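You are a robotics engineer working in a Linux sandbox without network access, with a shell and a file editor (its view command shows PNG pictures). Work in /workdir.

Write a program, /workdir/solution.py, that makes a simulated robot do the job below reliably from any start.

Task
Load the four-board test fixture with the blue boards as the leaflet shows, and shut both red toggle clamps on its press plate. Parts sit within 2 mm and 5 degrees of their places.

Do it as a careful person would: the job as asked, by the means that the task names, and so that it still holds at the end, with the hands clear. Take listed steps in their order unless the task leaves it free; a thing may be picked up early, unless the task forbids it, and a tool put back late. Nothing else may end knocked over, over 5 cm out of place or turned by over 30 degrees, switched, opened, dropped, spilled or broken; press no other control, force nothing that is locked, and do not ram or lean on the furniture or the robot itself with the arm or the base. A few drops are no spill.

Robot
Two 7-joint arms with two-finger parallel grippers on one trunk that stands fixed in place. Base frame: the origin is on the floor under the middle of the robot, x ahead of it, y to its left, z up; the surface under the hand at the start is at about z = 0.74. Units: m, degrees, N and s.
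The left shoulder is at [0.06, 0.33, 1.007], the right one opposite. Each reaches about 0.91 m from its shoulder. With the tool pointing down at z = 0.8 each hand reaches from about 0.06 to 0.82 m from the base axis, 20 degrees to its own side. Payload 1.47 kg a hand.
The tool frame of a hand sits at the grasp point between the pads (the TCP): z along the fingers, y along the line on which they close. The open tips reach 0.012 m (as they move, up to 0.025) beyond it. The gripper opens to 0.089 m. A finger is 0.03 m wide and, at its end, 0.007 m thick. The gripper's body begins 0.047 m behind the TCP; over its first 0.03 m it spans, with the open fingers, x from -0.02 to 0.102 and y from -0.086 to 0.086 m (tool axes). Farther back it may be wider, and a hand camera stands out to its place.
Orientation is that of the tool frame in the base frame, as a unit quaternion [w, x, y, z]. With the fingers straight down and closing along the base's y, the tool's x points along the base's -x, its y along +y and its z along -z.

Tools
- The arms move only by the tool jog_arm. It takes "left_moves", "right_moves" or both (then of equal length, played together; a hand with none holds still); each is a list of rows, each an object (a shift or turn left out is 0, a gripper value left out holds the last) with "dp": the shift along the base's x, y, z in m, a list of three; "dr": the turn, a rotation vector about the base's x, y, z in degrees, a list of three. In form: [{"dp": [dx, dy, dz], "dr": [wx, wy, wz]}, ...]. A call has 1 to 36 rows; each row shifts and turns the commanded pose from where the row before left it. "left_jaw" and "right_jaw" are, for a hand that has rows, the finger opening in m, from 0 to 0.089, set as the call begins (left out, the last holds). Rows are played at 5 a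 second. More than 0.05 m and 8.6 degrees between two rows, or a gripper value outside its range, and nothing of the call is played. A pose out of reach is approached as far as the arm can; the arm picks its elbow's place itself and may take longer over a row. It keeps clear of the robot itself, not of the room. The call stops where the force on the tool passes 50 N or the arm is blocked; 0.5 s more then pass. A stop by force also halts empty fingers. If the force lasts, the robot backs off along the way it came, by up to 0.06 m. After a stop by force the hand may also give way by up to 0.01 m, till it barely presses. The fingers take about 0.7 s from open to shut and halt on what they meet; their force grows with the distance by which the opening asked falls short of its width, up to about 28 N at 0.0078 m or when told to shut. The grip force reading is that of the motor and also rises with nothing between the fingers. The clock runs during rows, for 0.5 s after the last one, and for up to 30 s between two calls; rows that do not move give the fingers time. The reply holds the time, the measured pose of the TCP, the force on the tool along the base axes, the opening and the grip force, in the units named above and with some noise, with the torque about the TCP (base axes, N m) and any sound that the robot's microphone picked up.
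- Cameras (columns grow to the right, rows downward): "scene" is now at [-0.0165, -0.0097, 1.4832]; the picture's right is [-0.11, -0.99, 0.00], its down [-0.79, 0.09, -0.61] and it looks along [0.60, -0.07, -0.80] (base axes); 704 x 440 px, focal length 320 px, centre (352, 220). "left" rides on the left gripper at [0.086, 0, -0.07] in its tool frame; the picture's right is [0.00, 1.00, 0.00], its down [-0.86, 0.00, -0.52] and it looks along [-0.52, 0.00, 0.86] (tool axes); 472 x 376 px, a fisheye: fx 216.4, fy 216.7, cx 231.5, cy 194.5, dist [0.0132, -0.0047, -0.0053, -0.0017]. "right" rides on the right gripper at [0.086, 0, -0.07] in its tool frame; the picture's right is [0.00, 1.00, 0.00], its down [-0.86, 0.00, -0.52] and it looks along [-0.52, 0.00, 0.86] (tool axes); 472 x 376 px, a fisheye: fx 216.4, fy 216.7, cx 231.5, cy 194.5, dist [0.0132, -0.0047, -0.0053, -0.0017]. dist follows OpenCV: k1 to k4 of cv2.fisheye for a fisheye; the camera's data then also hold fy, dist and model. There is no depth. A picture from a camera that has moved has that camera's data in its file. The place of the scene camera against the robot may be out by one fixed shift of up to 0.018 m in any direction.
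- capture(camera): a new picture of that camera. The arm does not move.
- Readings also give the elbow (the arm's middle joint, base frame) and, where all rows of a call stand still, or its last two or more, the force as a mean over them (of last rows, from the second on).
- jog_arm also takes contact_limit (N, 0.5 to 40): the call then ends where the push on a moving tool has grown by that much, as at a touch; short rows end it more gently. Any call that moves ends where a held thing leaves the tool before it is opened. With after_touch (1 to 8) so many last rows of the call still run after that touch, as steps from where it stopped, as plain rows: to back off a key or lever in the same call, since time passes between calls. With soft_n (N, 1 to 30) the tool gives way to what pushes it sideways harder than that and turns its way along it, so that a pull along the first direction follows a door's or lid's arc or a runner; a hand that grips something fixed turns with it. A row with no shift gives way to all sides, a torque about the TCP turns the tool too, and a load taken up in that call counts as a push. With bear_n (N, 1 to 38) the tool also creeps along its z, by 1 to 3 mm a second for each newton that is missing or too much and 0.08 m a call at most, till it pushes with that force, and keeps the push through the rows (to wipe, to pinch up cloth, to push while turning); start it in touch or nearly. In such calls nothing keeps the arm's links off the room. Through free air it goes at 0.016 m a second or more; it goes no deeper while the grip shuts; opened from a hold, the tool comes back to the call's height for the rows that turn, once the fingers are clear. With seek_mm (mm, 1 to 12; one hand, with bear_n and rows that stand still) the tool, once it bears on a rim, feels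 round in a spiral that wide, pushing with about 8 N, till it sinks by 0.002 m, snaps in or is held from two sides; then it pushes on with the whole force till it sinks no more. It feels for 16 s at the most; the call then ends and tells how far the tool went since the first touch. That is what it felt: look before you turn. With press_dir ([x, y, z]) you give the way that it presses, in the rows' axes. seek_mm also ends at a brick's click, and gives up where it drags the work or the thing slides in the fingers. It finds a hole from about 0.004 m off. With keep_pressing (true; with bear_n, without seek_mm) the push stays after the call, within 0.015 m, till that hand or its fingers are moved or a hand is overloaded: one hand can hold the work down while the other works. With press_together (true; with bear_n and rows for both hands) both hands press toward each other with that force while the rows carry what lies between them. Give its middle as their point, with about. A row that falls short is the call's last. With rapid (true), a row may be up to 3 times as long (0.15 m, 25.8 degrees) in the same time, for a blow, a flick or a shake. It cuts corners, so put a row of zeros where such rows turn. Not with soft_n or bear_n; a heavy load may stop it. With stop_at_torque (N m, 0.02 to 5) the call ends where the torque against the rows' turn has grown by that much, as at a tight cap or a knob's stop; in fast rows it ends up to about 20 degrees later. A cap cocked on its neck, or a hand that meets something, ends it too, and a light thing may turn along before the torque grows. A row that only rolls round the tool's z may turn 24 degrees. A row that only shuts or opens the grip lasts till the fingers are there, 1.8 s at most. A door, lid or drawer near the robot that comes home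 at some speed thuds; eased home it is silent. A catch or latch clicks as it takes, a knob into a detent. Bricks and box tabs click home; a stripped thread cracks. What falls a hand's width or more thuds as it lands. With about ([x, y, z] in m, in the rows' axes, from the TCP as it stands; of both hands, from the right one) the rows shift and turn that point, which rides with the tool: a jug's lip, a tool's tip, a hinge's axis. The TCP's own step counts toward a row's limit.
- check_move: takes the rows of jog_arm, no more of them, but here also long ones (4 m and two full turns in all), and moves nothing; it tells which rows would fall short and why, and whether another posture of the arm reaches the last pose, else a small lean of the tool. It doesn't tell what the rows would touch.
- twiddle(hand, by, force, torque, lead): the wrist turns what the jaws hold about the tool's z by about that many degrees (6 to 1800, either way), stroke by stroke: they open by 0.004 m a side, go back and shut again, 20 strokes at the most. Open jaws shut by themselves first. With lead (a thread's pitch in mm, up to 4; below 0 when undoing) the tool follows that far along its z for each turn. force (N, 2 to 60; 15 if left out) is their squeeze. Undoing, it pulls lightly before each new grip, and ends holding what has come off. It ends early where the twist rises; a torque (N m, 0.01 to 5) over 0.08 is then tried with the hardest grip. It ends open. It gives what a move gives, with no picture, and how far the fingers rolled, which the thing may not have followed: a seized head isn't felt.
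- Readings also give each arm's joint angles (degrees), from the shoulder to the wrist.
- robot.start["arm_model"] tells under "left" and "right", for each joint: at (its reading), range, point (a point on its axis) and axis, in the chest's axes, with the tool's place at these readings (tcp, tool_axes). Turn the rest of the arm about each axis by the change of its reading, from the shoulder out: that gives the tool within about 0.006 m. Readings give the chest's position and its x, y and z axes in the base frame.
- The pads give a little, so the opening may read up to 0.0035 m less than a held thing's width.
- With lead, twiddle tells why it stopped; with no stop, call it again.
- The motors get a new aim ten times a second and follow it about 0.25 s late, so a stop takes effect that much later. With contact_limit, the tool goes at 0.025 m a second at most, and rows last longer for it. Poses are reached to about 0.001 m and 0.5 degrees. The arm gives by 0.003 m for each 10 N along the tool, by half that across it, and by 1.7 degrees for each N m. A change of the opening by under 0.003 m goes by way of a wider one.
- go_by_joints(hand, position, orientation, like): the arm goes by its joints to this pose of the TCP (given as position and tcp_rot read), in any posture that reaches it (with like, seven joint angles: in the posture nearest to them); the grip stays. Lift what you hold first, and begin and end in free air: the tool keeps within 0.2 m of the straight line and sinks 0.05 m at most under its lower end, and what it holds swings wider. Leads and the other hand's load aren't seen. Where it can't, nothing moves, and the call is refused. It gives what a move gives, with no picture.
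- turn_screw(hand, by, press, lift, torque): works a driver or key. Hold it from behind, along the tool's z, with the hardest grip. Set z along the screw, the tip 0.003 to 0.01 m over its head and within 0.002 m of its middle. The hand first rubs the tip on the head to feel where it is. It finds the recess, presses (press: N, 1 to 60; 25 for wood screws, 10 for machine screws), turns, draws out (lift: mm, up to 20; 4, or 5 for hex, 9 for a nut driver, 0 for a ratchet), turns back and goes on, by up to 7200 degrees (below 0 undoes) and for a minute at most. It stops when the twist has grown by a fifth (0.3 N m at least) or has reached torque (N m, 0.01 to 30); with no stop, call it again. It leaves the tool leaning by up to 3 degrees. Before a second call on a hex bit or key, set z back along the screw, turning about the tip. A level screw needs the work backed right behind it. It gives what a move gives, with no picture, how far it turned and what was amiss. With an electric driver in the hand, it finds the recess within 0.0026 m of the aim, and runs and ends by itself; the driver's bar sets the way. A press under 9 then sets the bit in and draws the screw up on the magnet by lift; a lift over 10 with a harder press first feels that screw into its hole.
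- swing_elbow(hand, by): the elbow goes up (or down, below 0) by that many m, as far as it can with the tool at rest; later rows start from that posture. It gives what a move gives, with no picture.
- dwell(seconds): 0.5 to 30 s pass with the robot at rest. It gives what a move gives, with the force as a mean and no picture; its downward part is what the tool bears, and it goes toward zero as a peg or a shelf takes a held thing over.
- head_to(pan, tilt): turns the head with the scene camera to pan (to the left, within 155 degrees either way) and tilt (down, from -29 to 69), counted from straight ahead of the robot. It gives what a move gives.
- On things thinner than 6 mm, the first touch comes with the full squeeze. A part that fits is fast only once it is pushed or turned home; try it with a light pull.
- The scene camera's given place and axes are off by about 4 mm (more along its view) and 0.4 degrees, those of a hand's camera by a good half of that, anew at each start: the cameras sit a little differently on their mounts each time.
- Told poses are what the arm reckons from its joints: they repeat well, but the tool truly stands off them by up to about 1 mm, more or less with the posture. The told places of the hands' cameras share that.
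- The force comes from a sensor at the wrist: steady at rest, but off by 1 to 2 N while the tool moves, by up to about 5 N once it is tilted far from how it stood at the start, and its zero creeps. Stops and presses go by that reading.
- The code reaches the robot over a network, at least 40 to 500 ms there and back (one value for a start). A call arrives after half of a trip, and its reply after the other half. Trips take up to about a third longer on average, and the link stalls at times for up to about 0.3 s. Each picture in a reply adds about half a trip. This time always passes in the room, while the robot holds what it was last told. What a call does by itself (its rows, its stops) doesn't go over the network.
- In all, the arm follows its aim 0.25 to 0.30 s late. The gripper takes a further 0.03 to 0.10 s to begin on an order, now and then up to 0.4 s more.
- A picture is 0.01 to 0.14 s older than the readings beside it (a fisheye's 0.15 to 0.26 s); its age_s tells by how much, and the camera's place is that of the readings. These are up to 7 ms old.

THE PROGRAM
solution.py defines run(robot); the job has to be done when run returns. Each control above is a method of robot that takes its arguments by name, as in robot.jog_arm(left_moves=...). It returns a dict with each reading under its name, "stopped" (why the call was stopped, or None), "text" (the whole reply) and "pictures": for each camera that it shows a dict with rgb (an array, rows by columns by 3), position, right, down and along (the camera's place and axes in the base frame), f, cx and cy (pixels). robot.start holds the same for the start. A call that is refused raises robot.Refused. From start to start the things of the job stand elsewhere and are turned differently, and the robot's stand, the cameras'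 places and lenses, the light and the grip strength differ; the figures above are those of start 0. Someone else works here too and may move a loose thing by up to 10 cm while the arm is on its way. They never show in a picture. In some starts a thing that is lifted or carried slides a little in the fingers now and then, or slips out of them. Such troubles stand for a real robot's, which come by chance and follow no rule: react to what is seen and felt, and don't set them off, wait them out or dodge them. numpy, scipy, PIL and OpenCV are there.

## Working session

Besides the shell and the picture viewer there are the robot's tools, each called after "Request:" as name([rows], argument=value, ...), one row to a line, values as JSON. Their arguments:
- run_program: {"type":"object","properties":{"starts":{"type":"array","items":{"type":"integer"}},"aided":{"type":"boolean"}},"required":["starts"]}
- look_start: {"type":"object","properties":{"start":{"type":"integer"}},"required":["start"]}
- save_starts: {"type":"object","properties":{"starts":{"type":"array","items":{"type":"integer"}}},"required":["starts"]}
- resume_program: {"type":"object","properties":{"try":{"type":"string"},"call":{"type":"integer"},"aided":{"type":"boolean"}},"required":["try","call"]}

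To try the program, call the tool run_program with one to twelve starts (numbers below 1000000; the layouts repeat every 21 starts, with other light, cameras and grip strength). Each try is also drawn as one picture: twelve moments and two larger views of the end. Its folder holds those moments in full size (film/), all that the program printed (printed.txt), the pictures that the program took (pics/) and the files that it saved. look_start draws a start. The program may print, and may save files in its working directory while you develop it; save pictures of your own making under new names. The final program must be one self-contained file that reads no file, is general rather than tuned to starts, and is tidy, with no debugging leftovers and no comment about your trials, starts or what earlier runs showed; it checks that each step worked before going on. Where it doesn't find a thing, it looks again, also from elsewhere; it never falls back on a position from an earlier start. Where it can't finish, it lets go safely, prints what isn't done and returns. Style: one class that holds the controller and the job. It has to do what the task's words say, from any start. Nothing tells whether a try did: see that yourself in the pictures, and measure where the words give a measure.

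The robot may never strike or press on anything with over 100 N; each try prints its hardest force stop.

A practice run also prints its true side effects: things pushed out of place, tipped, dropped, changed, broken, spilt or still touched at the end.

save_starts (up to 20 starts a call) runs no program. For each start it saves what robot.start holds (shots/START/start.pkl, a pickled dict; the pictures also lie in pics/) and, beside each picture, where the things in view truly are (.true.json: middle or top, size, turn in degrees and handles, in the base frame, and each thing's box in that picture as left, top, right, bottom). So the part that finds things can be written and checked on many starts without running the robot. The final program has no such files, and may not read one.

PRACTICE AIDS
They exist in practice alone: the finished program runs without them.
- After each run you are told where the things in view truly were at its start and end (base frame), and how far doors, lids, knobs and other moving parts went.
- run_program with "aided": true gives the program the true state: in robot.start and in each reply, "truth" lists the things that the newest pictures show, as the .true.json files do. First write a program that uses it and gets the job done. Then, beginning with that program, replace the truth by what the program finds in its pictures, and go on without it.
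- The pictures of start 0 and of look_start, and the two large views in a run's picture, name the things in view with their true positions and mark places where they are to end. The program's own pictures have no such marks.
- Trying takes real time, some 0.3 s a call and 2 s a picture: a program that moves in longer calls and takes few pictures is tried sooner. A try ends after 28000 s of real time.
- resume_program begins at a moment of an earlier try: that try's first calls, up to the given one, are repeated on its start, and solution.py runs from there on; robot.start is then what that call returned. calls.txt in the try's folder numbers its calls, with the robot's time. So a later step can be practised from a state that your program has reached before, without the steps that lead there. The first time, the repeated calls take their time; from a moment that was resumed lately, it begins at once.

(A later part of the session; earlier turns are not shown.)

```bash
            goal = goal @ turn('z', heading(inverse(goal) @ self.tool() @ self.held.in_hand))
        return goal @ inverse(self.held.in_hand)

    def place(self, thing, plan, seat):
        """Lines the held thing up over its seat, lowers it home, lets go and checks how it sits."""
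        model = thing.model
        self.travel(plan.before @ plan.in_hand @ inverse(thing.in_hand))
        for attempt, (x, y) in enumerate(TRIALS):
            goal = self.seat_frame(model, seat, self.look_at_held())
            way = [self.tool_for(goal @ shift(x, y) @ shift(*offset)) for offset in model.entry[attempt > 0:]]
            if self.move(*way[model.entry[0][1] == 0 and len(way) > 1:], step=0.005, contact_limit=8):
                raise RuntimeError(f'the {model.name} met something on its way in')
            self.move(self.tool_for(goal @ shift(x, y, -0.0005)), step=0.003, contact_limit=6)
            self.look_at_held()
            if thing.frame[2, 3] - goal[2, 3] < 0.0025:
                break
            self.move(way[-1], step=0.01)
        else:
            raise RuntimeError(f'the {model.name} does not go home')
        self.release()
        view = self.capture()
        goal = self.seat_frame(model, seat, view)
        if model is POST:
            thing.frame = goal
            fit(POST, thing.frame, [view], (0.001, 0.001, 0.003, 1, 1, 0.01), blockers=self.screens(thing))
        else:
            frame = self.measure(thing, view, IN_HAND, 0.004)
            if frame is not None:
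                thing.frame = frame
            if frame is None or gap(frame, goal)[0] > 0.002 or gap(frame, goal)[1] > 2.5:
                raise RuntimeError(f'the {model.name} does not sit right')
        thing.seat = seat

    def release(self):
        """Opens the fingers a little and lifts them off."""
        thing, self.held = self.held, None
        thing.frame = self.tool() @ thing.in_hand
        self.set_jaw(thing.grasp.opening)
        self.move(shift(z=HOVER) @ self.aims[self.hand], step=0.015)

    def free_spots(self, thing):
        """Poses on the bench where the thing would lie clear of everything, the nearest first."""
        room = solid(self.obstacles([thing])[1:])
        body = solid(placed(shift(), thing.model.bulk, 0.02), wire=True)
        spots = [self.fixture @ shift(x, y, -FIXTURE_HEIGHT) @ turn('z', angle) for x in np.arange(-0.48, 0.43, 0.06)
                 for y in np.arange(-0.3, 0.01, 0.06) for angle in range(0, 360, 45)]
        spots.sort(key=lambda spot: gap(spot, thing.frame)[0] + gap(spot, thing.frame)[1] / 1500)
        return [spot for spot in spots if clearance(spot, body, room) > 0]

    def lay(self, spot):
        """Lays the held thing on this spot of the bench."""
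        self.travel(self.tool_for(shift(z=0.02) @ spot))
        self.look_at_held()
        self.move(self.tool_for(shift(z=-0.001) @ spot), step=0.003, contact_limit=5)
        self.release()

    def shift_nearer(self, thing, goals):
        """Lays a thing that no single grasp can bring to its seat on a spot from where one can."""
        model, was, spots = thing.model, thing.frame, []
        for spot in self.free_spots(thing)[:400:3]:
            thing.frame = spot
            onward = self.plan(thing, goals, model.entry)
            if onward and onward.cost < 2.5:
                spots.append(spot)
            if len(spots) == 12:
                break
        thing.frame = was
        for _ in range(3):
            plan = spots and self.plan(thing, spots, [(0, 0, 0.02)])
            if plan and self.pick(thing, plan):
                return self.lay(spots[plan.goal])
        raise RuntimeError(f'there is no way to grasp the {model.name}')

    def install(self, model):
        """Brings one more part of this kind to a free seat."""
        self.search(HOLDER if model is POST else model)
        free = [k for k in range(len(model.seats)) if all(thing.seat != k for thing in self.known(model))]
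        goals = [self.fixture @ model.seats[k] for k in free]
        loose = [thing for thing in self.known(model) if thing.seat is None]
        if not loose:
            raise RuntimeError(f'no {model.name} was found')
        for _ in range(3):
            plans = [plan for plan in (self.plan(thing, goals, model.entry) for thing in loose) if plan]
            if not plans:
                return self.shift_nearer(loose[0], goals)
            plan = min(plans, key=lambda plan: plan.cost)
            if self.pick(plan.thing, plan):
                return self.place(plan.thing, plan, free[plan.goal])
            loose = [plan.thing]
        raise RuntimeError(f'the {model.name} cannot be grasped')

    def recover(self):
        """Frees the working hand after a step that failed."""
        if self.held:
            for spot in self.free_spots(self.held)[:200]:
                tool = self.tool_for(spot)
                if (np.isfinite(solve(self.arms[self.hand], [tool])[1][0])
                        and clearance(tool, gripper(self.held.grasp.opening), self.room(self.hand)) > 0.005):
                    return self.lay(spot)

    def load(self, model):
        for _ in range(model.count + 6):
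            if sum(thing.seat is not None for thing in self.known(model)) == model.count:
                return
            try:
                self.install(model)
            except RuntimeError as trouble:
                print(trouble)
                self.recover()
        raise RuntimeError(f'not every {model.name} is in its place')

'''+s[s.index("    # ---- the clamps"):]
s=s.replace('''    def room(self, hand, without=(), lever=None):
        boxes = placed(self.fixture, STATION) + self.clamps(lever)
        for thing in self.things:
            if thing is not self.held and all(thing is not other for other in without):
                boxes += placed(thing.frame, thing.model.bulk)
        return solid(boxes + placed(PARKING[HANDS[hand == 'left']], [box(0.13, 0.13, (-0.45, 0.04))]))
''','''    def obstacles(self, without=(), lever=None):
        boxes = placed(self.fixture, STATION) + self.clamps(lever)
        for thing in self.things:
            if thing is not self.held and all(thing is not other for other in without):
                boxes += placed(thing.frame, thing.model.bulk)
        return boxes

    def room(self, hand, without=(), lever=None):
        parked = placed(PARKING[HANDS[hand == 'left']], [box(0.13, 0.13, (-0.45, 0.04))])
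        return solid(self.obstacles(without, lever) + parked)
''')
s=s.replace("hand=hand, room=room, goal=g,","hand=hand, room=room, goal=g, thing=thing,")
s=s.replace("gripper(option.grasp.width, placed(inverse(option.take) @ thing.frame, model.bulk))","gripper(option.grasp.width, placed(option.in_hand, model.bulk))")
s=s.replace("        option.before = steps[0] @ option.give\n","        option.before, option.in_hand = steps[0] @ option.give, inverse(option.take) @ thing.frame\n")
s=s.replace("placed(inverse(option.take) @ thing.frame, thing.model.bulk)","placed(option.in_hand, thing.model.bulk)")
s=s.replace("CRUISE = 0.03\n","CRUISE = 0.03\nTRIALS = [(0, 0), (0, 0), (0.001, 0), (-0.001, 0), (0, 0.001), (0, -0.001)]\n")
s=s.replace("if self.move_exactly(tools[0], 0.005, contact_limit=6):","if self.move(tools[0], step=0.005, contact_limit=6):")
s=s.replace("self.move(self.tool() @ shift(z=-HOVER), 0.015)","self.move(self.tool() @ shift(z=-HOVER), step=0.015)")
s=s.replace('''            for _ in model.seats:
                self.install(model)
''','''            self.load(model)
''')
open('src/f_job.py','w').write(s)

s=open('dev/debug.py').read()
s=s.replace('''    def view_of(self''','''    def play(self, poses, jaw=None, **k):
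        r = super().play(poses, jaw, **k)
        if not r:
            print(f'      off {np.round((self.tool()[:3, 3] - poses[-1][:3, 3]) * 1e3, 1)} {np.round(rotation_between(poses[-1], self.tool()), 1)}')
        return r

    def view_of(self''')
s=s.replace("'set_down', 'stage'","'lay', 'shift_nearer'")
s=s.replace("        _tb.print_exc()\n","")
open('dev/debug.py','w').write(s)
EOF
cat > /tmp/t.py <<'EOF'
__name__='x'
exec(open('dev/t_plan.py').read())
L=setup(1)
for k,t in enumerate(L.known(POST)): t.frame=L.fixture@POST.seats[k]
L.known(NEST)[0].frame=L.fixture
B=L.known(BOARD); B[0].frame=L.fixture@BOARD.seats[0]
th=B[2]; room=L.room('left',[th])
for g in BOARD.grasps:
    t=th.frame@g.tool; c=clearance(t,gripper(g.opening),room); st=solve(L.arms['left'],[t])[1][0]
    if c>0:
        body=gripper(g.opening,placed(inverse(g.tool),BOARD.bulk))
        w,sp=way_out(t,body,room,HOVER); print(g.width,g.tilt,round(c*1e3,1),st,w,sp, way_out(shift(*w*HOVER)@t,body,room,.12))
print(L.plan(th,[L.fixture@q for q in BOARD.seats[1:]],BOARD.entry))
L=setup(17)
for k,t in enumerate(L.known(POST)): t.frame=L.fixture@POST.seats[k]
L.pick=lambda th,p:(print(p.hand,p.cost,p.grasp.tilt),True)[1]; L.lay=lambda s:print(show(s))
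t0=time.time(); L.shift_nearer(L.known(NEST)[0],[L.fixture]); print(time.time()-t0)
EOF
python /tmp/t.py | cut -c1-250; dev/build.sh
```

```text
0.016 -42 10.0 inf [0.   0.35 1.  ] 0.009846686385571957 (array([0.2475, 0.2475, 1.    ]), 0.007283995859324932)
0.016 -35 10.1 inf [-0.2475  0.2475  1.    ] 0.00919851940125227 (array([0. , 0.8, 1. ]), 0.008362899534404278)
0.016 -28 7.6 inf [-0.5657  0.5657  1.    ] 0.00849009957164526 (array([0., 0., 1.]), 0.012927236966788769)
0.016 35 0.3 inf [0.8 0.  1. ] 0.003740426152944565 (array([0., 0., 1.]), 0.009544551372528076)
0.016 -28 0.2 inf [0.5657 0.5657 1.    ] 0.0033281855285167694 (array([0., 0., 1.]), 0.013166426680982113)
0.016 28 2.5 inf [-0.8  0.   1. ] 0.00476671289652586 (array([0.  , 0.35, 1.  ]), 0.011319659650325775)
0.016 35 8.8 inf [-0.5657  0.5657  1.    ] 0.009659797884523869 (array([0., 0., 1.]), 0.014663908630609512)
0.016 42 10.0 inf [-0.2475  0.2475  1.    ] 0.011415521614253521 (array([0.  , 0.35, 1.  ]), 0.008477694354951382)
0.0238 35 7.3 0.0 [0. 0. 1.] 0.01499999314546585 (array([0.2475, 0.2475, 1.    ]), 0.0164504237473011)
0.0238 42 10.4 0.0 [0. 0. 1.] 0.01499999314546585 (array([0.2475, 0.2475, 1.    ]), 0.016164496541023254)
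0.0238 -42 10.4 0.0 [0. 0. 1.] 0.01499999314546585 (array([0.2475, 0.2475, 1.    ]), 0.016164496541023254)
0.0238 -35 10.4 0.0 [0. 0. 1.] 0.01499999314546585 (array([0.2475, 0.2475, 1.    ]), 0.0164504237473011)
0.0238 -28 10.5 0.0 [0. 0. 1.] 0.01499999314546585 (array([0.2475, 0.2475, 1.    ]), 0.016519758850336075)
0.0238 -21 5.5 0.0 [0. 0. 1.] 0.011144977062940598 (array([0.2475, 0.2475, 1.    ]), 0.017495308071374893)
namespace(cost=np.float64(2.9913486455305303), hand='left', room=namespace(into=array([[[ 0.    , -1.    ,  0.    , -0.    ],
        [ 0.    , -1.    ,  0.    , -0.    ],
        [ 0.    , -1.    ,  0.    , -0.    ],
        [ 0.    , -1.    ,  0.    ,  0.035 ],
        [ 0.    , -1.    ,  0.    , -0.655 ],
        [ 0.    , -1.    ,  0.    , -0.    ],
        [ 0.    , -1.    ,  0.    , -0.    ],
        [-0.    ,  1.    ,  0.    , -0.1428],
        [-0.    ,  1.    ,  0.    , -0.143 ],
        [-0.    ,  1.    ,  0.    , -0.145 ],
        [-0.    ,  1.    ,  0.    , -0.145 ],
        [-0.    ,  0.5299, -0.848 ,  0.6298],
        [ 0.    , -1.    ,  0.    , -0.1428],
        [ 0.    , -1.    ,  0.    , -0.143 ],
        [ 0.    , -1.    ,  0.    , -0.145 ],
        [ 0.    , -1.    ,  0.    , -0.145 ],
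        [ 0.    , -0.5299, -0.848 ,  0.6298],
        [ 0.    ,  1.    ,  0.    ,  0.3   ],
        [ 0.    ,  1.    ,  0.    ,  0.3   ],
        [ 0.    , -1.    ,  0.    ,  0.106 ],
        [ 0.    , -1.    ,  0.    , -0.106 ],
        [ 0.    , -1.    ,  0.    , -0.    ],
        [ 0.    , -1.    ,  0.    , -0.    ],
        [ 0.    , -1.    ,  0.    , -0.    ],
        [ 0.    , -1.    ,  0.    ,  0.052 ],
        [ 0.    , -1.    ,  0.    ,  0.052 ],
        [ 0.    , -1.    ,  0.    ,  0.052 ],
        [ 0.9903,  0.1392,  0.    , -0.3537],
        [ 0.9903,  0.1392,  0.    , -0.3537],
        [ 0.9903,  0.1392,  0.    , -0.3537],
        [-0.6428, -0.766 ,  0.    ,  0.2882],
        [-0.6428, -0.766 ,  0.    ,  0.2882],
        [-0.6428, -0.766 ,  0.    ,  0.2882],
        [-0.8829, -0.4695,  0.    ,  0.285 ],
        [-0.8829, -0.4695,  0.    ,  0.285 ],
        [-0.8829, -0.4695,  0.    ,  0.393 ],
        [-0.8829, -0.4695,  0.    ,  0.393 ],
        [-0.8829, -0.4695,  0.    ,  0.177 ],
        [-0.8829, -0.4695,  0.    ,  0.177 ],
        [-0.8829, -0.4695,  0.    ,  0.3241],
        [-0.8829, -0.4695,  0.    ,  0.2459],
        [-0.8829, -0.4695,  0.    ,  0.285 ],
        [ 1.    ,  0.    ,  0.    , -0.34  ]],

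       [[ 1.    ,  0.    ,  0.    , -0.5905],
        [ 1.    ,  0.    ,  0.    , -0.638 ],
        [ 1.    ,  0.    ,  0.    , -0.506 ],
        [ 0.8499,  0.    , -0.527 , -0.261 ],
        [ 1.    ,  0.    ,  0.    , -0.638 ],
        [ 1.    ,  0.    ,  0.    , -1.068 ],
        [ 1.    ,  0.    ,  0.    , -0.638 ],
        [-1.    , -0.    ,  0.    ,  0.638 ],
        [-1.    , -0.    ,  0.    ,  0.638 ],
        [-1.    , -0.    ,  0.    ,  0.638 ],
        [-1.    , -0.    ,  0.    ,  0.638 ],
        [-1.    , -0.    ,  0.    ,  0.638 ],
        [ 1.    ,  0.    ,  0.    , -0.638 ],
        [ 1.    ,  0.    ,  0.    , -0.638 ],
        [ 1.    ,  0.    ,  0.    , -0.638 ],
        [ 1.    ,  0.    ,  0.    , -0.638 ],
        [ 1.    ,  0.    ,  0.    , -0.638 ],
        [-1.    ,  0.    ,  0.    ,  0.758 ],
        [-1.    ,  0.    ,  0.    ,  0.758 ],
        [ 1.    ,  0.    ,  0.    , -0.69  ],
        [ 1.    ,  0.    ,  0.    , -0.69  ],
        [ 1.    ,  0.    ,  0.    , -0.638 ],
        [ 1.    ,  0.    ,  0.    , -0.638 ],
        [ 1.    ,  0.    ,  0.    , -0.638 ],
        [ 1.    ,  0.    ,  0.    , -0.669 ],
        [ 1.    ,  0.    ,  0.    , -0.6861],
        [ 1.    ,  0.    ,  0.    , -0.669 ],
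        [-0.1392,  0.9903,  0.    ,  0.0558],
        [-0.1392,  0.9903,  0.    ,  0.0387],
        [-0.1392,  0.9903,  0.    ,  0.0558],
        [ 0.766 , -0.6428,  0.    , -0.4057],
        [ 0.766 , -0.6428,  0.    , -0.4228],
        [ 0.766 , -0.6428,  0.    , -0.4057],
        [ 0.4695, -0.8829,  0.    , -0.5332],
        [ 0.4695, -0.8829,  0.    , -0.5332],
        [ 0.4695, -0.8829,  0.    , -0.4774],
        [ 0.4695, -0.8829,  0.    , -0.5612],
        [ 0.4695, -0.8829,  0.    , -0.4774],
        [ 0.4695, -0.8829,  0.    , -0.5612],
        [ 0.4695, -0.8829,  0.    , -0.5332],
        [ 0.4695, -0.8829,  0.    , -0.5332],
        [ 0.4695, -0.8829,  0.    , -0.5332],
        [ 0.    , -1.    ,  0.    , -0.35  ]],

       [[ 0.    ,  0.    ,  1.    , -0.661 ],
        [ 0.    ,  0.    ,  1.    , -0.761 ],
        [ 0.    ,  0.    ,  1.    , -0.7445],
        [ 0.527 ,  0.    ,  0.8499, -1.1894],
        [ 0.    ,  0.    ,  1.    , -0.782 ],
        [ 0.    ,  0.    ,  1.    , -0.782 ],
        [ 0.    ,  0.    ,  1.    , -0.7435],
        [ 0.    ,  0.    ,  1.    , -0.8008],
        [ 0.    ,  0.    ,  1.    , -0.8327],
        [ 0.    ,  0.    ,  1.    , -0.8605],
        [ 0.    ,  0.    ,  1.    , -0.877 ],
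        [-0.    ,  0.848 ,  0.5299, -0.5932],
        [ 0.    ,  0.    ,  1.    , -0.8008],
        [ 0.    ,  0.    ,  1.    , -0.8327],
        [ 0.    ,  0.    ,  1.    , -0.8605],
        [ 0.    ,  0.    ,  1.    , -0.877 ],
        [ 0.    , -0.848 ,  0.5299, -0.5932],
        [ 0.    ,  0.    ,  1.    , -0.7496],
        [ 0.    ,  0.    ,  1.    , -0.743 ],
        [ 0.    ,  0.    ,  1.    , -0.801 ],
        [ 0.    ,  0.    ,  1.    , -0.801 ],
        [ 0.    ,  0.    ,  1.    , -0.7845],
        [ 0.    ,  0.    ,  1.    , -0.79  ],
        [ 0.    ,  0.    ,  1.    , -0.797 ],
        [ 0.    ,  0.    ,  1.    , -0.7938],
        [ 0.    ,  0.    ,  1.    , -0.7976],
        [ 0.    ,  0.    ,  1.    , -0.8024],
        [ 0.    ,  0.    ,  1.    , -0.7408],
        [ 0.    ,  0.    ,  1.    , -0.7445],
        [ 0.    ,  0.    ,  1.    , -0.7494],
        [ 0.    ,  0.    ,  1.    , -0.7498],
        [ 0.    ,  0.    ,  1.    , -0.7536],
        [ 0.    ,  0.    ,  1.    , -0.7584],
        [ 0.    ,  0.    ,  1.    , -0.771 ],
        [ 0.    ,  0.    ,  1.    , -0.7573],
        [ 0.    ,  0.    ,  1.    , -0.7535],
        [ 0.    ,  0.    ,  1.    , -0.7535],
        [ 0.    ,  0.    ,  1.    , -0.7535],
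        [ 0.    ,  0.    ,  1.    , -0.7535],
        [ 0.    ,  0.    ,  1.    , -0.7834],
        [ 0.    ,  0.    ,  1.    , -0.7834],
        [ 0.    ,  0.    ,  1.    , -0.7977],
        [ 0.    , -0.    , -1.    ,  1.265 ]]]), halves=array([[[0.61  ],
        [0.163 ],
        [0.2   ],
        [0.22  ],
        [0.045 ],
        [1.    ],
        [0.182 ],
        [0.0192],
        [0.015 ],
        [0.006 ],
        [0.023 ],
        [0.007 ],
        [0.0192],
        [0.015 ],
        [0.006 ],
        [0.023 ],
        [0.007 ],
        [0.045 ],
        [0.061 ],
        [0.005 ],
        [0.005 ],
        [0.12  ],
        [0.085 ],
        [0.0055],
        [0.035 ],
        [0.0201],
        [0.0119],
        [0.035 ],
        [0.0201],
        [0.0119],
        [0.035 ],
        [0.0201],
        [0.0119],
        [0.1198],
        [0.078 ],
        [0.004 ],
        [0.004 ],
        [0.004 ],
        [0.004 ],
        [0.0054],
        [0.0054],
        [0.0444],
        [0.13  ]],

       [[0.3975],
        [0.088 ],
        [0.025 ],
        [0.005 ],
        [1.    ],
        [0.07  ],
        [0.012 ],
        [0.0197],
        [0.009 ],
        [0.006 ],
        [0.008 ],
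        [0.007 ],
        [0.0197],
        [0.009 ],
        [0.006 ],
        [0.008 ],
        [0.007 ],
        [0.016 ],
        [0.009 ],
        [0.005 ],
        [0.005 ],
        [0.07  ],
        [0.051 ],
        [0.0253],
        [0.022 ],
        [0.0035],
        [0.008 ],
        [0.022 ],
        [0.0035],
        [0.008 ],
        [0.022 ],
        [0.0035],
        [0.008 ],
        [0.0698],
        [0.038 ],
        [0.004 ],
        [0.004 ],
        [0.004 ],
        [0.004 ],
        [0.0062],
        [0.0062],
        [0.0067],
        [0.13  ]],

       [[0.079 ],
        [0.021 ],
        [0.0045],
        [0.16  ],
        [1.    ],
        [1.    ],
        [0.0035],
        [0.0188],
        [0.0132],
        [0.0285],
        [0.008 ],
        [0.0405],
        [0.0188],
        [0.0132],
        [0.0285],
        [0.008 ],
        [0.0405],
        [0.0096],
        [0.003 ],
        [0.0365],
        [0.0365],
        [0.0025],
        [0.003 ],
        [0.01  ],
        [0.0008],
        [0.003 ],
        [0.0078],
        [0.0008],
        [0.003 ],
        [0.0078],
        [0.0008],
        [0.003 ],
        [0.0078],
        [0.004 ],
        [0.0097],
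        [0.0135],
        [0.0135],
        [0.0135],
        [0.0135],
        [0.0084],
        [0.0084],
        [0.006 ],
        [0.245 ]]], dtype=float32), points=array([[ 0.193,  0.193,  0.988, ...,  0.47 ,  0.47 ,  0.47 ],
       [ 0.61 ,  0.61 ,  0.61 , ..., -0.22 , -0.48 , -0.48 ],
       [ 0.582,  0.74 ,  0.582, ...,  1.02 ,  1.51 ,  1.02 ],
       [ 1.   ,  1.   ,  1.   , ...,  1.   ,  1.   ,  1.   ]], shape=(4, 344), dtype=float32)), goal=np.int64(1), thing=namespace(model=namespace(name='board', edges=array([[-0.0328, -0.022 ,  0.0016, ..., -1.5   ,  3.    ,  0.    ],
       [-0.0298, -0.022 ,  0.0016, ..., -1.5   ,  3.    ,  0.    ],
       [-0.0268, -0.022 ,  0.0016, ..., -1.5   ,  3.    ,  0.    ],
       ...,
       [ 0.0283, -0.0181,  0.0016, ..., -1.2   , -1.2   ,  0.    ],
       [ 0.0297, -0.0181,  0.0016, ..., -1.2   , -1.2   ,  0.    ],
       [ 0.0308, -0.0173,  0.0016, ..., -1.2   , -1.2   ,  0.    ]], shape=(230, 16)), solids=[(array([[1.    , 0.    , 0.    , 0.    ],
       [0.    , 1.    , 0.    , 0.    ],
       [0.    , 0.    , 1.    , 0.0095],
       [0.    , 0.    , 0.    , 1.    ]]), array([0.0119, 0.008 , 0.0078])), (array([[1.    , 0.    , 0.    , 0.    ],
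       [0.    , 1.    , 0.    , 0.0171],
       [0.    , 0.    , 1.    , 0.0046],
       [0.    , 0.    , 0.    , 1.    ]]), array([0.0201, 0.0035, 0.0029]))], count=4, mark=0.003, turns=range(0, 360, 10), bulk=[(array([[1.    , 0.    , 0.    , 0.    ],
       [0.    , 1.    , 0.    , 0.    ],
       [0.    , 0.    , 1.    , 0.0008],
       [0.    , 0.    , 0.    , 1.    ]]), array([0.035 , 0.022 , 0.0008])), (array([[1.    , 0.    , 0.    , 0.    ],
       [0.    , 1.    , 0.    , 0.0171],
       [0.    , 0.    , 1.    , 0.0046],
       [0.    , 0.    , 0.    , 1.    ]]), array([0.0201, 0.0035, 0.0029])), (array([[1.    , 0.    , 0.    , 0.    ],
       [0.    , 1.    , 0.    , 0.    ],
       [0.    , 0.    , 1.    , 0.0095],
       [0.    , 0.    , 0.    , 1.    ]]), array([0.0119, 0.008 , 0.0078]))], spins=[array([[1., 0., 0., 0.],
       [0., 1., 0., 0.],
       [0., 0., 1., 0.],
       [0., 0., 0., 1.]])], grasps=[namespace(tool=array([[-0.7431,  0.    ,  0.6691, -0.0063],
       [ 0.    ,  1.    ,  0.    ,  0.    ],
       [-0.6691,  0.    , -0.7431,  0.0383],
       [ 0.    ,  0.    ,  0.    ,  1.    ]]), width=0.016, opening=0.028, tilt=-42), namespace(tool=array([[-0.8192,  0.    ,  0.5736, -0.004 ],
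       [ 0.    ,  1.    ,  0.    ,  0.    ],
       [-0.5736,  0.    , -0.8192,  0.0388],
       [ 0.    ,  0.    ,  0.    ,  1.    ]]), width=0.016, opening=0.028, tilt=-35), namespace(tool=array([[-0.8829,  0.    ,  0.4695, -0.0021],
       [ 0.    ,  1.    ,  0.    ,  0.    ],
       [-0.4695,  0.    , -0.8829,  0.0388],
       [ 0.    ,  0.    ,  0.    ,  1.    ]]), width=0.016, opening=0.028, tilt=-28), namespace(tool=array([[-0.9336,  0.    ,  0.3584, -0.0009],
       [ 0.    ,  1.    ,  0.    ,  0.    ],
       [-0.3584,  0.    , -0.9336,  0.0384],
       [ 0.    ,  0.    ,  0.    ,  1.    ]]), width=0.016, opening=0.028, tilt=-21), namespace(tool=array([[-0.9703,  0.    ,  0.2419, -0.0013],
       [ 0.    ,  1.    ,  0.    ,  0.    ],
       [-0.2419,  0.    , -0.9703,  0.0376],
       [ 0.    ,  0.    ,  0.    ,  1.    ]]), width=0.016, opening=0.028, tilt=-14), namespace(tool=array([[-0.9925,  0.    ,  0.1219, -0.0012],
       [ 0.    ,  1.    ,  0.    ,  0.    ],
       [-0.1219,  0.    , -0.9925,  0.0364],
       [ 0.    ,  0.    ,  0.    ,  1.    ]]), width=0.016, opening=0.028, tilt=-7), namespace(tool=array([[-1.    ,  0.    ,  0.    , -0.    ],
       [ 0.    ,  1.    ,  0.    ,  0.    ],
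       [-0.    ,  0.    , -1.    ,  0.0347],
       [ 0.    ,  0.    ,  0.    ,  1.    ]]), width=0.016, opening=0.028, tilt=0), namespace(tool=array([[-0.9925,  0.    , -0.1219,  0.0012],
       [ 0.    ,  1.    ,  0.    ,  0.    ],
       [ 0.1219,  0.    , -0.9925,  0.0364],
       [ 0.    ,  0.    ,  0.    ,  1.    ]]), width=0.016, opening=0.028, tilt=7), namespace(tool=array([[-0.9703,  0.    , -0.2419,  0.0013],
       [ 0.    ,  1.    ,  0.    ,  0.    ],
       [ 0.2419,  0.    , -0.9703,  0.0376],
       [ 0.    ,  0.    ,  0.    ,  1.    ]]), width=0.016, opening=0.028, tilt=14), namespace(tool=array([[-0.9336,  0.    , -0.3584,  0.0009],
       [ 0.    ,  1.    ,  0.    ,  0.    ],
       [ 0.3584,  0.    , -0.9336,  0.0384],
       [ 0.    ,  0.    ,  0.    ,  1.    ]]), width=0.016, opening=0.028, tilt=21), namespace(tool=array([[-0.8829,  0.    , -0.4695,  0.0021],
       [ 0.    ,  1.    ,  0.    ,  0.    ],
       [ 0.4695,  0.    , -0.8829,  0.0388],
       [ 0.    ,  0.    ,  0.    ,  1.    ]]), width=0.016, opening=0.028, tilt=28), namespace(tool=array([[-0.8192,  0.    , -0.5736,  0.004 ],
       [ 0.    ,  1.    ,  0.    ,  0.    ],
       [ 0.5736,  0.    , -0.8192,  0.0388],
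       [ 0.    ,  0.    ,  0.    ,  1.    ]]), width=0.016, opening=0.028, tilt=35), namespace(tool=array([[-0.7431,  0.    , -0.6691,  0.0063],
       [ 0.    ,  1.    ,  0.    ,  0.    ],
       [ 0.6691,  0.    , -0.7431,  0.0383],
       [ 0.    ,  0.    ,  0.    ,  1.    ]]), width=0.016, opening=0.028, tilt=42), namespace(tool=array([[ 0.7431, -0.    , -0.6691,  0.0063],
       [-0.    , -1.    ,  0.    , -0.    ],
       [-0.6691,  0.    , -0.7431,  0.0383],
       [ 0.    ,  0.    ,  0.    ,  1.    ]]), width=0.016, opening=0.028, tilt=-42), namespace(tool=array([[ 0.8192, -0.    , -0.5736,  0.004 ],
       [-0.    , -1.    ,  0.    , -0.    ],
       [-0.5736,  0.    , -0.8192,  0.0388],
       [ 0.    ,  0.    ,  0.    ,  1.    ]]), width=0.016, opening=0.028, tilt=-35), namespace(tool=array([[ 0.8829, -0.    , -0.4695,  0.0021],
       [-0.    , -1.    ,  0.    , -0.    ],
       [-0.4695,  0.    , -0.8829,  0.0388],
       [ 0.    ,  0.    ,  0.    ,  1.    ]]), width=0.016, opening=0.028, tilt=-28), namespace(tool=array([[ 0.9336, -0.    , -0.3584,  0.0009],
       [-0.    , -1.    ,  0.    , -0.    ],
       [-0.3584,  0.    , -0.9336,  0.0384],
       [ 0.    ,  0.    ,  0.    ,  1.    ]]), width=0.016, opening=0.028, tilt=-21), namespace(tool=array([[ 0.9703, -0.    , -0.2419,  0.0013],
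       [-0.    , -1.    ,  0.    , -0.    ],
       [-0.2419,  0.    , -0.9703,  0.0376],
       [ 0.    ,  0.    ,  0.    ,  1.    ]]), width=0.016, opening=0.028, tilt=-14), namespace(tool=array([[ 0.9925, -0.    , -0.1219,  0.0012],
       [-0.    , -1.    ,  0.    , -0.    ],
       [-0.1219,  0.    , -0.9925,  0.0364],
       [ 0.    ,  0.    ,  0.    ,  1.    ]]), width=0.016, opening=0.028, tilt=-7), namespace(tool=array([[ 1.    , -0.    , -0.    ,  0.    ],
       [-0.    , -1.    ,  0.    , -0.    ],
       [-0.    ,  0.    , -1.    ,  0.0347],
       [ 0.    ,  0.    ,  0.    ,  1.    ]]), width=0.016, opening=0.028, tilt=0), namespace(tool=array([[ 0.9925, -0.    ,  0.1219, -0.0012],
       [-0.    , -1.    , -0.    ,  0.    ],
       [ 0.1219,  0.    , -0.9925,  0.0364],
       [ 0.    ,  0.    ,  0.    ,  1.    ]]), width=0.016, opening=0.028, tilt=7), namespace(tool=array([[ 0.9703, -0.    ,  0.2419, -0.0013],
       [-0.    , -1.    , -0.    ,  0.    ],
       [ 0.2419,  0.    , -0.9703,  0.0376],
       [ 0.    ,  0.    ,  0.    ,  1.    ]]), width=0.016, opening=0.028, tilt=14), namespace(tool=array([[ 0.9336, -0.    ,  0.3584, -0.0009],
       [-0.    , -1.    , -0.    ,  0.    ],
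       [ 0.3584,  0.    , -0.9336,  0.0384],
       [ 0.    ,  0.    ,  0.    ,  1.    ]]), width=0.016, opening=0.028, tilt=21), namespace(tool=array([[ 0.8829, -0.    ,  0.4695, -0.0021],
       [-0.    , -1.    , -0.    ,  0.    ],
       [ 0.4695,  0.    , -0.8829,  0.0388],
       [ 0.    ,  0.    ,  0.    ,  1.    ]]), width=0.016, opening=0.028, tilt=28), namespace(tool=array([[ 0.8192, -0.    ,  0.5736, -0.004 ],
       [-0.    , -1.    , -0.    ,  0.    ],
       [ 0.5736,  0.    , -0.8192,  0.0388],
       [ 0.    ,  0.    ,  0.    ,  1.    ]]), width=0.016, opening=0.028, tilt=35), namespace(tool=array([[ 0.7431, -0.    ,  0.6691, -0.0063],
       [-0.    , -1.    , -0.    ,  0.    ],
       [ 0.6691,  0.    , -0.7431,  0.0383],
       [ 0.    ,  0.    ,  0.    ,  1.    ]]), width=0.016, opening=0.028, tilt=42), namespace(tool=array([[-0.    , -1.    ,  0.    , -0.    ],
       [-0.7431,  0.    ,  0.6691, -0.0061],
       [-0.6691,  0.    , -0.7431,  0.0381],
       [ 0.    ,  0.    ,  0.    ,  1.    ]]), width=0.0238, opening=0.036, tilt=-42), namespace(tool=array([[-0.    , -1.    ,  0.    , -0.    ],
       [-0.8192,  0.    ,  0.5736, -0.0039],
       [-0.5736,  0.    , -0.8192,  0.0385],
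       [ 0.    ,  0.    ,  0.    ,  1.    ]]), width=0.0238, opening=0.036, tilt=-35), namespace(tool=array([[-0.    , -1.    ,  0.    , -0.    ],
       [-0.8829,  0.    ,  0.4695, -0.0019],
       [-0.4695,  0.    , -0.8829,  0.0385],
       [ 0.    ,  0.    ,  0.    ,  1.    ]]), width=0.0238, opening=0.036, tilt=-28), namespace(tool=array([[-0.    , -1.    ,  0.    , -0.    ],
       [-0.9336,  0.    ,  0.3584, -0.0007],
       [-0.3584,  0.    , -0.9336,  0.0381],
       [ 0.    ,  0.    ,  0.    ,  1.    ]]), width=0.0238, opening=0.036, tilt=-21), namespace(tool=array([[-0.    , -1.    ,  0.    , -0.    ],
       [-0.9703,  0.    ,  0.2419, -0.0013],
       [-0.2419,  0.    , -0.9703,  0.0373],
       [ 0.    ,  0.    ,  0.    ,  1.    ]]), width=0.0238, opening=0.036, tilt=-14), namespace(tool=array([[-0.    , -1.    ,  0.    , -0.    ],
       [-0.9925,  0.    ,  0.1219, -0.0012],
       [-0.1219,  0.    , -0.9925,  0.036 ],
       [ 0.    ,  0.    ,  0.    ,  1.    ]]), width=0.0238, opening=0.036, tilt=-7), namespace(tool=array([[-0.    , -1.    ,  0.    , -0.    ],
       [-1.    ,  0.    ,  0.    , -0.    ],
       [-0.    ,  0.    , -1.    ,  0.0344],
       [ 0.    ,  0.    ,  0.    ,  1.    ]]), width=0.0238, opening=0.036, tilt=0), namespace(tool=array([[-0.    , -1.    , -0.    ,  0.    ],
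       [-0.9925,  0.    , -0.1219,  0.0012],
       [ 0.1219,  0.    , -0.9925,  0.036 ],
       [ 0.    ,  0.    ,  0.    ,  1.    ]]), width=0.0238, opening=0.036, tilt=7), namespace(tool=array([[-0.    , -1.    , -0.    ,  0.    ],
       [-0.9703,  0.    , -0.2419,  0.0013],
       [ 0.2419,  0.    , -0.9703,  0.0373],
       [ 0.    ,  0.    ,  0.    ,  1.    ]]), width=0.0238, opening=0.036, tilt=14), namespace(tool=array([[-0.    , -1.    , -0.    ,  0.    ],
       [-0.9336,  0.    , -0.3584,  0.0007],
       [ 0.3584,  0.    , -0.9336,  0.0381],
       [ 0.    ,  0.    ,  0.    ,  1.    ]]), width=0.0238, opening=0.036, tilt=21), namespace(tool=array([[-0.    , -1.    , -0.    ,  0.    ],
       [-0.8829,  0.    , -0.4695,  0.0019],
       [ 0.4695,  0.    , -0.8829,  0.0385],
       [ 0.    ,  0.    ,  0.    ,  1.    ]]), width=0.0238, opening=0.036, tilt=28), namespace(tool=array([[-0.    , -1.    , -0.    ,  0.    ],
       [-0.8192,  0.    , -0.5736,  0.0039],
       [ 0.5736,  0.    , -0.8192,  0.0385],
       [ 0.    ,  0.    ,  0.    ,  1.    ]]), width=0.0238, opening=0.036, tilt=35), namespace(tool=array([[-0.    , -1.    , -0.    ,  0.    ],
       [-0.7431,  0.    , -0.6691,  0.0061],
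       [ 0.6691,  0.    , -0.7431,  0.0381],
       [ 0.    ,  0.    ,  0.    ,  1.    ]]), width=0.0238, opening=0.036, tilt=42), namespace(tool=array([[ 0.    ,  1.    , -0.    ,  0.    ],
       [ 0.7431, -0.    , -0.6691,  0.0061],
       [-0.6691,  0.    , -0.7431,  0.0381],
       [ 0.    ,  0.    ,  0.    ,  1.    ]]), width=0.0238, opening=0.036, tilt=-42), namespace(tool=array([[ 0.    ,  1.    , -0.    ,  0.    ],
       [ 0.8192, -0.    , -0.5736,  0.0039],
       [-0.5736,  0.    , -0.8192,  0.0385],
       [ 0.    ,  0.    ,  0.    ,  1.    ]]), width=0.0238, opening=0.036, tilt=-35), namespace(tool=array([[ 0.    ,  1.    , -0.    ,  0.    ],
       [ 0.8829, -0.    , -0.4695,  0.0019],
       [-0.4695,  0.    , -0.8829,  0.0385],
       [ 0.    ,  0.    ,  0.    ,  1.    ]]), width=0.0238, opening=0.036, tilt=-28), namespace(tool=array([[ 0.    ,  1.    , -0.    ,  0.    ],
       [ 0.9336, -0.    , -0.3584,  0.0007],
       [-0.3584,  0.    , -0.9336,  0.0381],
       [ 0.    ,  0.    ,  0.    ,  1.    ]]), width=0.0238, opening=0.036, tilt=-21), namespace(tool=array([[ 0.    ,  1.    , -0.    ,  0.    ],
       [ 0.9703, -0.    , -0.2419,  0.0013],
       [-0.2419,  0.    , -0.9703,  0.0373],
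       [ 0.    ,  0.    ,  0.    ,  1.    ]]), width=0.0238, opening=0.036, tilt=-14), namespace(tool=array([[ 0.    ,  1.    , -0.    ,  0.    ],
       [ 0.9925, -0.    , -0.1219,  0.0012],
       [-0.1219,  0.    , -0.9925,  0.036 ],
       [ 0.    ,  0.    ,  0.    ,  1.    ]]), width=0.0238, opening=0.036, tilt=-7), namespace(tool=array([[ 0.    ,  1.    , -0.    ,  0.    ],
       [ 1.    , -0.    , -0.    ,  0.    ],
       [-0.    ,  0.    , -1.    ,  0.0344],
       [ 0.    ,  0.    ,  0.    ,  1.    ]]), width=0.0238, opening=0.036, tilt=0), namespace(tool=array([[ 0.    ,  1.    ,  0.    , -0.    ],
       [ 0.9925, -0.    ,  0.1219, -0.0012],
       [ 0.1219,  0.    , -0.9925,  0.036 ],
       [ 0.    ,  0.    ,  0.    ,  1.    ]]), width=0.0238, opening=0.036, tilt=7), namespace(tool=array([[ 0.    ,  1.    ,  0.    , -0.    ],
       [ 0.9703, -0.    ,  0.2419, -0.0013],
       [ 0.2419,  0.    , -0.9703,  0.0373],
       [ 0.    ,  0.    ,  0.    ,  1.    ]]), width=0.0238, opening=0.036, tilt=14), namespace(tool=array([[ 0.    ,  1.    ,  0.    , -0.    ],
       [ 0.9336, -0.    ,  0.3584, -0.0007],
       [ 0.3584,  0.    , -0.9336,  0.0381],
       [ 0.    ,  0.    ,  0.    ,  1.    ]]), width=0.0238, opening=0.036, tilt=21), namespace(tool=array([[ 0.    ,  1.    ,  0.    , -0.    ],
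       [ 0.8829, -0.    ,  0.4695, -0.0019],
       [ 0.4695,  0.    , -0.8829,  0.0385],
       [ 0.    ,  0.    ,  0.    ,  1.    ]]), width=0.0238, opening=0.036, tilt=28), namespace(tool=array([[ 0.    ,  1.    ,  0.    , -0.    ],
       [ 0.8192, -0.    ,  0.5736, -0.0039],
       [ 0.5736,  0.    , -0.8192,  0.0385],
       [ 0.    ,  0.    ,  0.    ,  1.    ]]), width=0.0238, opening=0.036, tilt=35), namespace(tool=array([[ 0.    ,  1.    ,  0.    , -0.    ],
       [ 0.7431, -0.    ,  0.6691, -0.0061],
       [ 0.6691,  0.    , -0.7431,  0.0381],
       [ 0.    ,  0.    ,  0.    ,  1.    ]]), width=0.0238, opening=0.036, tilt=42)], seats=[array([[ 1.   ,  0.   ,  0.   , -0.052],
       [ 0.   ,  1.   ,  0.   ,  0.031],
       [ 0.   ,  0.   ,  1.   ,  0.011],
       [ 0.   ,  0.   ,  0.   ,  1.   ]]), array([[1.   , 0.   , 0.   , 0.052],
       [0.   , 1.   , 0.   , 0.031],
       [0.   , 0.   , 1.   , 0.011],
       [0.   , 0.   , 0.   , 1.   ]]), array([[ 1.   ,  0.   ,  0.   , -0.052],
       [ 0.   ,  1.   ,  0.   , -0.031],
       [ 0.   ,  0.   ,  1.   ,  0.011],
       [ 0.   ,  0.   ,  0.   ,  1.   ]]), array([[ 1.   ,  0.   ,  0.   ,  0.052],
       [ 0.   ,  1.   ,  0.   , -0.031],
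       [ 0.   ,  0.   ,  1.   ,  0.011],
       [ 0.   ,  0.   ,  0.   ,  1.   ]])], entry=[(0, 0, 0.02), (0, 0, 0.011)]), frame=array([[ 0.9563,  0.2924,  0.    ,  0.649 ],
       [-0.2924,  0.9563,  0.    ,  0.233 ],
       [ 0.    ,  0.    ,  1.    ,  0.74  ],
       [ 0.    ,  0.    ,  0.    ,  1.    ]]), seat=None), grasp=namespace(tool=array([[ 0.    ,  1.    , -0.    ,  0.    ],
       [ 0.9336, -0.    , -0.3584,  0.0007],
       [-0.3584,  0.    , -0.9336,  0.0381],
       [ 0.    ,  0.    ,  0.    ,  1.    ]]), width=0.0238, opening=0.036, tilt=-21), takes=(array([[[ 0.273 ,  0.9563, -0.1048,  0.6492],
        [ 0.8928, -0.2924, -0.3427,  0.2337],
        [-0.3584,  0.    , -0.9336,  0.7781],
        [ 0.    ,  0.    ,  0.    ,  1.    ]]]), array([0.])), gives=(array([[[ 0.9336,  0.    , -0.3584,  0.6077],
        [ 0.    , -1.    ,  0.    ,  0.052 ],
        [-0.3584,  0.    , -0.9336,  0.8311],
        [ 0.    ,  0.    ,  0.    ,  1.    ]]]), array([0.1482])), take=array([[ 0.273 ,  0.9563, -0.1048,  0.6492],
       [ 0.8928, -0.2924, -0.3427,  0.2337],
       [-0.3584,  0.    , -0.9336,  0.7781],
       [ 0.    ,  0.    ,  0.    ,  1.    ]]), give=array([[ 0.9336,  0.    , -0.3584,  0.6077],
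       [ 0.    , -1.    ,  0.    ,  0.052 ],
       [-0.3584,  0.    , -0.9336,  0.8311],
       [ 0.    ,  0.    ,  0.    ,  1.    ]]), before=array([[ 0.9336,  0.    , -0.3584,  0.6077],
       [ 0.    , -1.    ,  0.    ,  0.052 ],
       [-0.3584,  0.    , -0.9336,  0.8511],
       [ 0.    ,  0.    ,  0.    ,  1.    ]]), in_hand=array([[ 0.    ,  0.9336, -0.3584,  0.013 ],
       [ 1.    , -0.    ,  0.    ,  0.    ],
       [-0.    , -0.3584, -0.9336,  0.0359],
       [ 0.    ,  0.    ,  0.    ,  1.    ]]), above=array([[ 0.273 ,  0.9563, -0.1048,  0.6492],
       [ 0.8928, -0.2924, -0.3427,  0.2337],
       [-0.3584,  0.    , -0.9336,  0.8231],
       [ 0.    ,  0.    ,  0.    ,  1.    ]]))
left 0.7302864788020725 0
[628. 200. 740.] yaw 0.00 lean 0.00
4.687510967254639
1369 solution.py
```

```bash
cd /workdir && ls && ls dev src && wc -l src/*.py && cat dev/build.sh && cat dev/debug.py && cat dev/log.sh
```

```text
dev
pics
runs
shots
solution.py
src
start0
dev:
M1l.npy
M1r.npy
base.py
build.sh
cam.py
debug.py
dims.py
e1.py
e2.py
e3.py
e_s1_right.npy
e_s1_right2.npy
lib.py
log.sh
m1.py
m2.py
mont.py
ov.py
t_find.py
t_plan.py

src:
a_geom.py
b_vision.py
c_models.py
d_arm.py
e_find.py
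f_job.py
  114 src/a_geom.py
  194 src/b_vision.py
  155 src/c_models.py
  169 src/d_arm.py
   56 src/e_find.py
  590 src/f_job.py
 1278 total
#!/bin/bash
cd /workdir
if [ "$1" = final ]; then cat src/*.py > solution.py; else cat src/*.py dev/debug.py $1 > solution.py; fi
python -c "import ast;ast.parse(open('solution.py').read())" && wc -l solution.py


# ================================================================== development hooks
import pickle as _pk, time as _tm, traceback as _tb
np.set_printoptions(precision=4, suppress=True, linewidth=200)
_fit, _settle = fit, settle
_L = SimpleNamespace(n=0, calls=0, quiet=0, fits=[])


def _show(f):
    return f'{np.round(f[:3, 3] * 1e3, 1)} yaw {heading(f):.2f} lean {lean(f):.2f}'


def _note(model, found, views, blockers, before):
    ns = [getattr(v, 'n', -1) for v in views]
    d = inverse(before) @ found.frame
    print(f'      fit {model.name} v{ns} q{found.quality:.2f} n{found.count} {_show(found.frame)} moved {np.round(d[:3, 3] * 1e3, 1)} {np.round(rotation_between(np.eye(4), d), 1)}')
    _L.fits.append((model.name, ns, found.frame, found.quality, list(blockers)))


def fit(model, frame, views, freedom, reaches=(4, 3, 2, 1.5), blockers=(), mount_freedom=None):
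    found = _fit(model, frame, views, freedom, reaches, blockers, mount_freedom)
    if not _L.quiet and model is not LEVER:
        _note(model, found, views, blockers, frame)
        if mount_freedom:
            print('      mount', np.round(found.mount[:3, 3] * 1e3, 2), np.round(rotation_between(np.eye(4), found.mount), 2))
    return found


def settle(model, guesses, views, radius, freedom, blockers=(), **k):
    _L.quiet += 1
    found = _settle(model, guesses, views, radius, freedom, blockers, **k)
    _L.quiet -= 1
    _note(model, found, views, blockers, min(guesses, key=lambda g: gap(g, found.frame)[1]))
    return found


class Debug(FixtureLoader):
    def call(self, control, **a):
        reply = super().call(control, **a)
        _L.calls += 1
        if control != 'capture':
            h = self.hand or a.get('hand', 'left')
            rows = a.get(h + '_moves', [])
            opts = {k: v for k, v in a.items() if 'moves' not in k and k not in ('position', 'orientation', 'like')}
            print(f"  #{_L.calls} t{reply['time']:.1f} {control[:3]} {h[0]} r{len(rows)} {opts} -> {np.round(np.array(reply[h + '_position']) * 1e3, 1)} w{reply[h + '_grip_width'] * 1e3:.1f} F{reply[h + '_contact_force']} j{np.round(reply[h + '_joint angles']).astype(int)}"
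                  + (f" STOP {reply['stopped']}" if reply['stopped'] else '')
                  + ''.join(f' {k}={v}' for k, v in reply.items() if k not in self.robot.start and k not in ('stopped', 'truth') and not any(w in k for w in ('torque', 'mean force', 'allow'))))
        return reply

    def play(self, poses, jaw=None, **k):
        r = super().play(poses, jaw, **k)
        if not r:
            print(f'      off {np.round((self.tool()[:3, 3] - poses[-1][:3, 3]) * 1e3, 1)} {np.round(rotation_between(poses[-1], self.tool()), 1)}')
        return r

    def view_of(self, camera, picture):
        view = super().view_of(camera, picture)
        _L.n += 1
        view.n = _L.n
        print(f'  #{_L.calls} picture v{view.n} {camera}')
        _pk.dump(dict(picture=picture, camera=camera, mount=self.mounts[camera], blockers=view.blockers, tool=self.tool(camera) if camera != 'scene' else None,
                      fixture=self.fixture, things=[(t.model.name, t.frame, t.seat) for t in self.things]), open(f'v{view.n:03d}.pkl', 'wb'))
        return view

    def plan(self, thing, goals, entry):
        t = _tm.process_time()
        p = super().plan(thing, goals, entry)
        print(f'    plan {thing.model.name} at {_show(thing.frame)}:', p and f'{p.hand} cost {p.cost:.2f} tilt {p.grasp.tilt} w {p.grasp.width} goal {p.goal}', f'{_tm.process_time() - t:.1f}s')
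        return p


def _traced(name):
    def method(self, *a, **k):
        print(f'== {name}', *[getattr(getattr(x, "model", x), "name", x) for x in a[:1] if not isinstance(x, np.ndarray)], f'(call {_L.calls})')
        return getattr(FixtureLoader, name)(self, *a, **k)
    setattr(Debug, name, method)


for _n in ('calibrate', 'search', 'pick', 'place', 'release', 'shut', 'install', 'recover', 'lay', 'shift_nearer'):
    if hasattr(FixtureLoader, _n):
        _traced(_n)


def run(robot):
    try:
        Debug(robot).run()
    except Exception:
        print(_tb.format_exc())
    _pk.dump(_L.fits, open('fits.pkl', 'wb'))
    print('cpu', _tm.process_time())
#!/bin/bash
sed 's/ \(left\|right\) joints allow.*//; s/ left_mean force.*//' /workdir/runs/$1*/printed.txt | cut -c1-200
```

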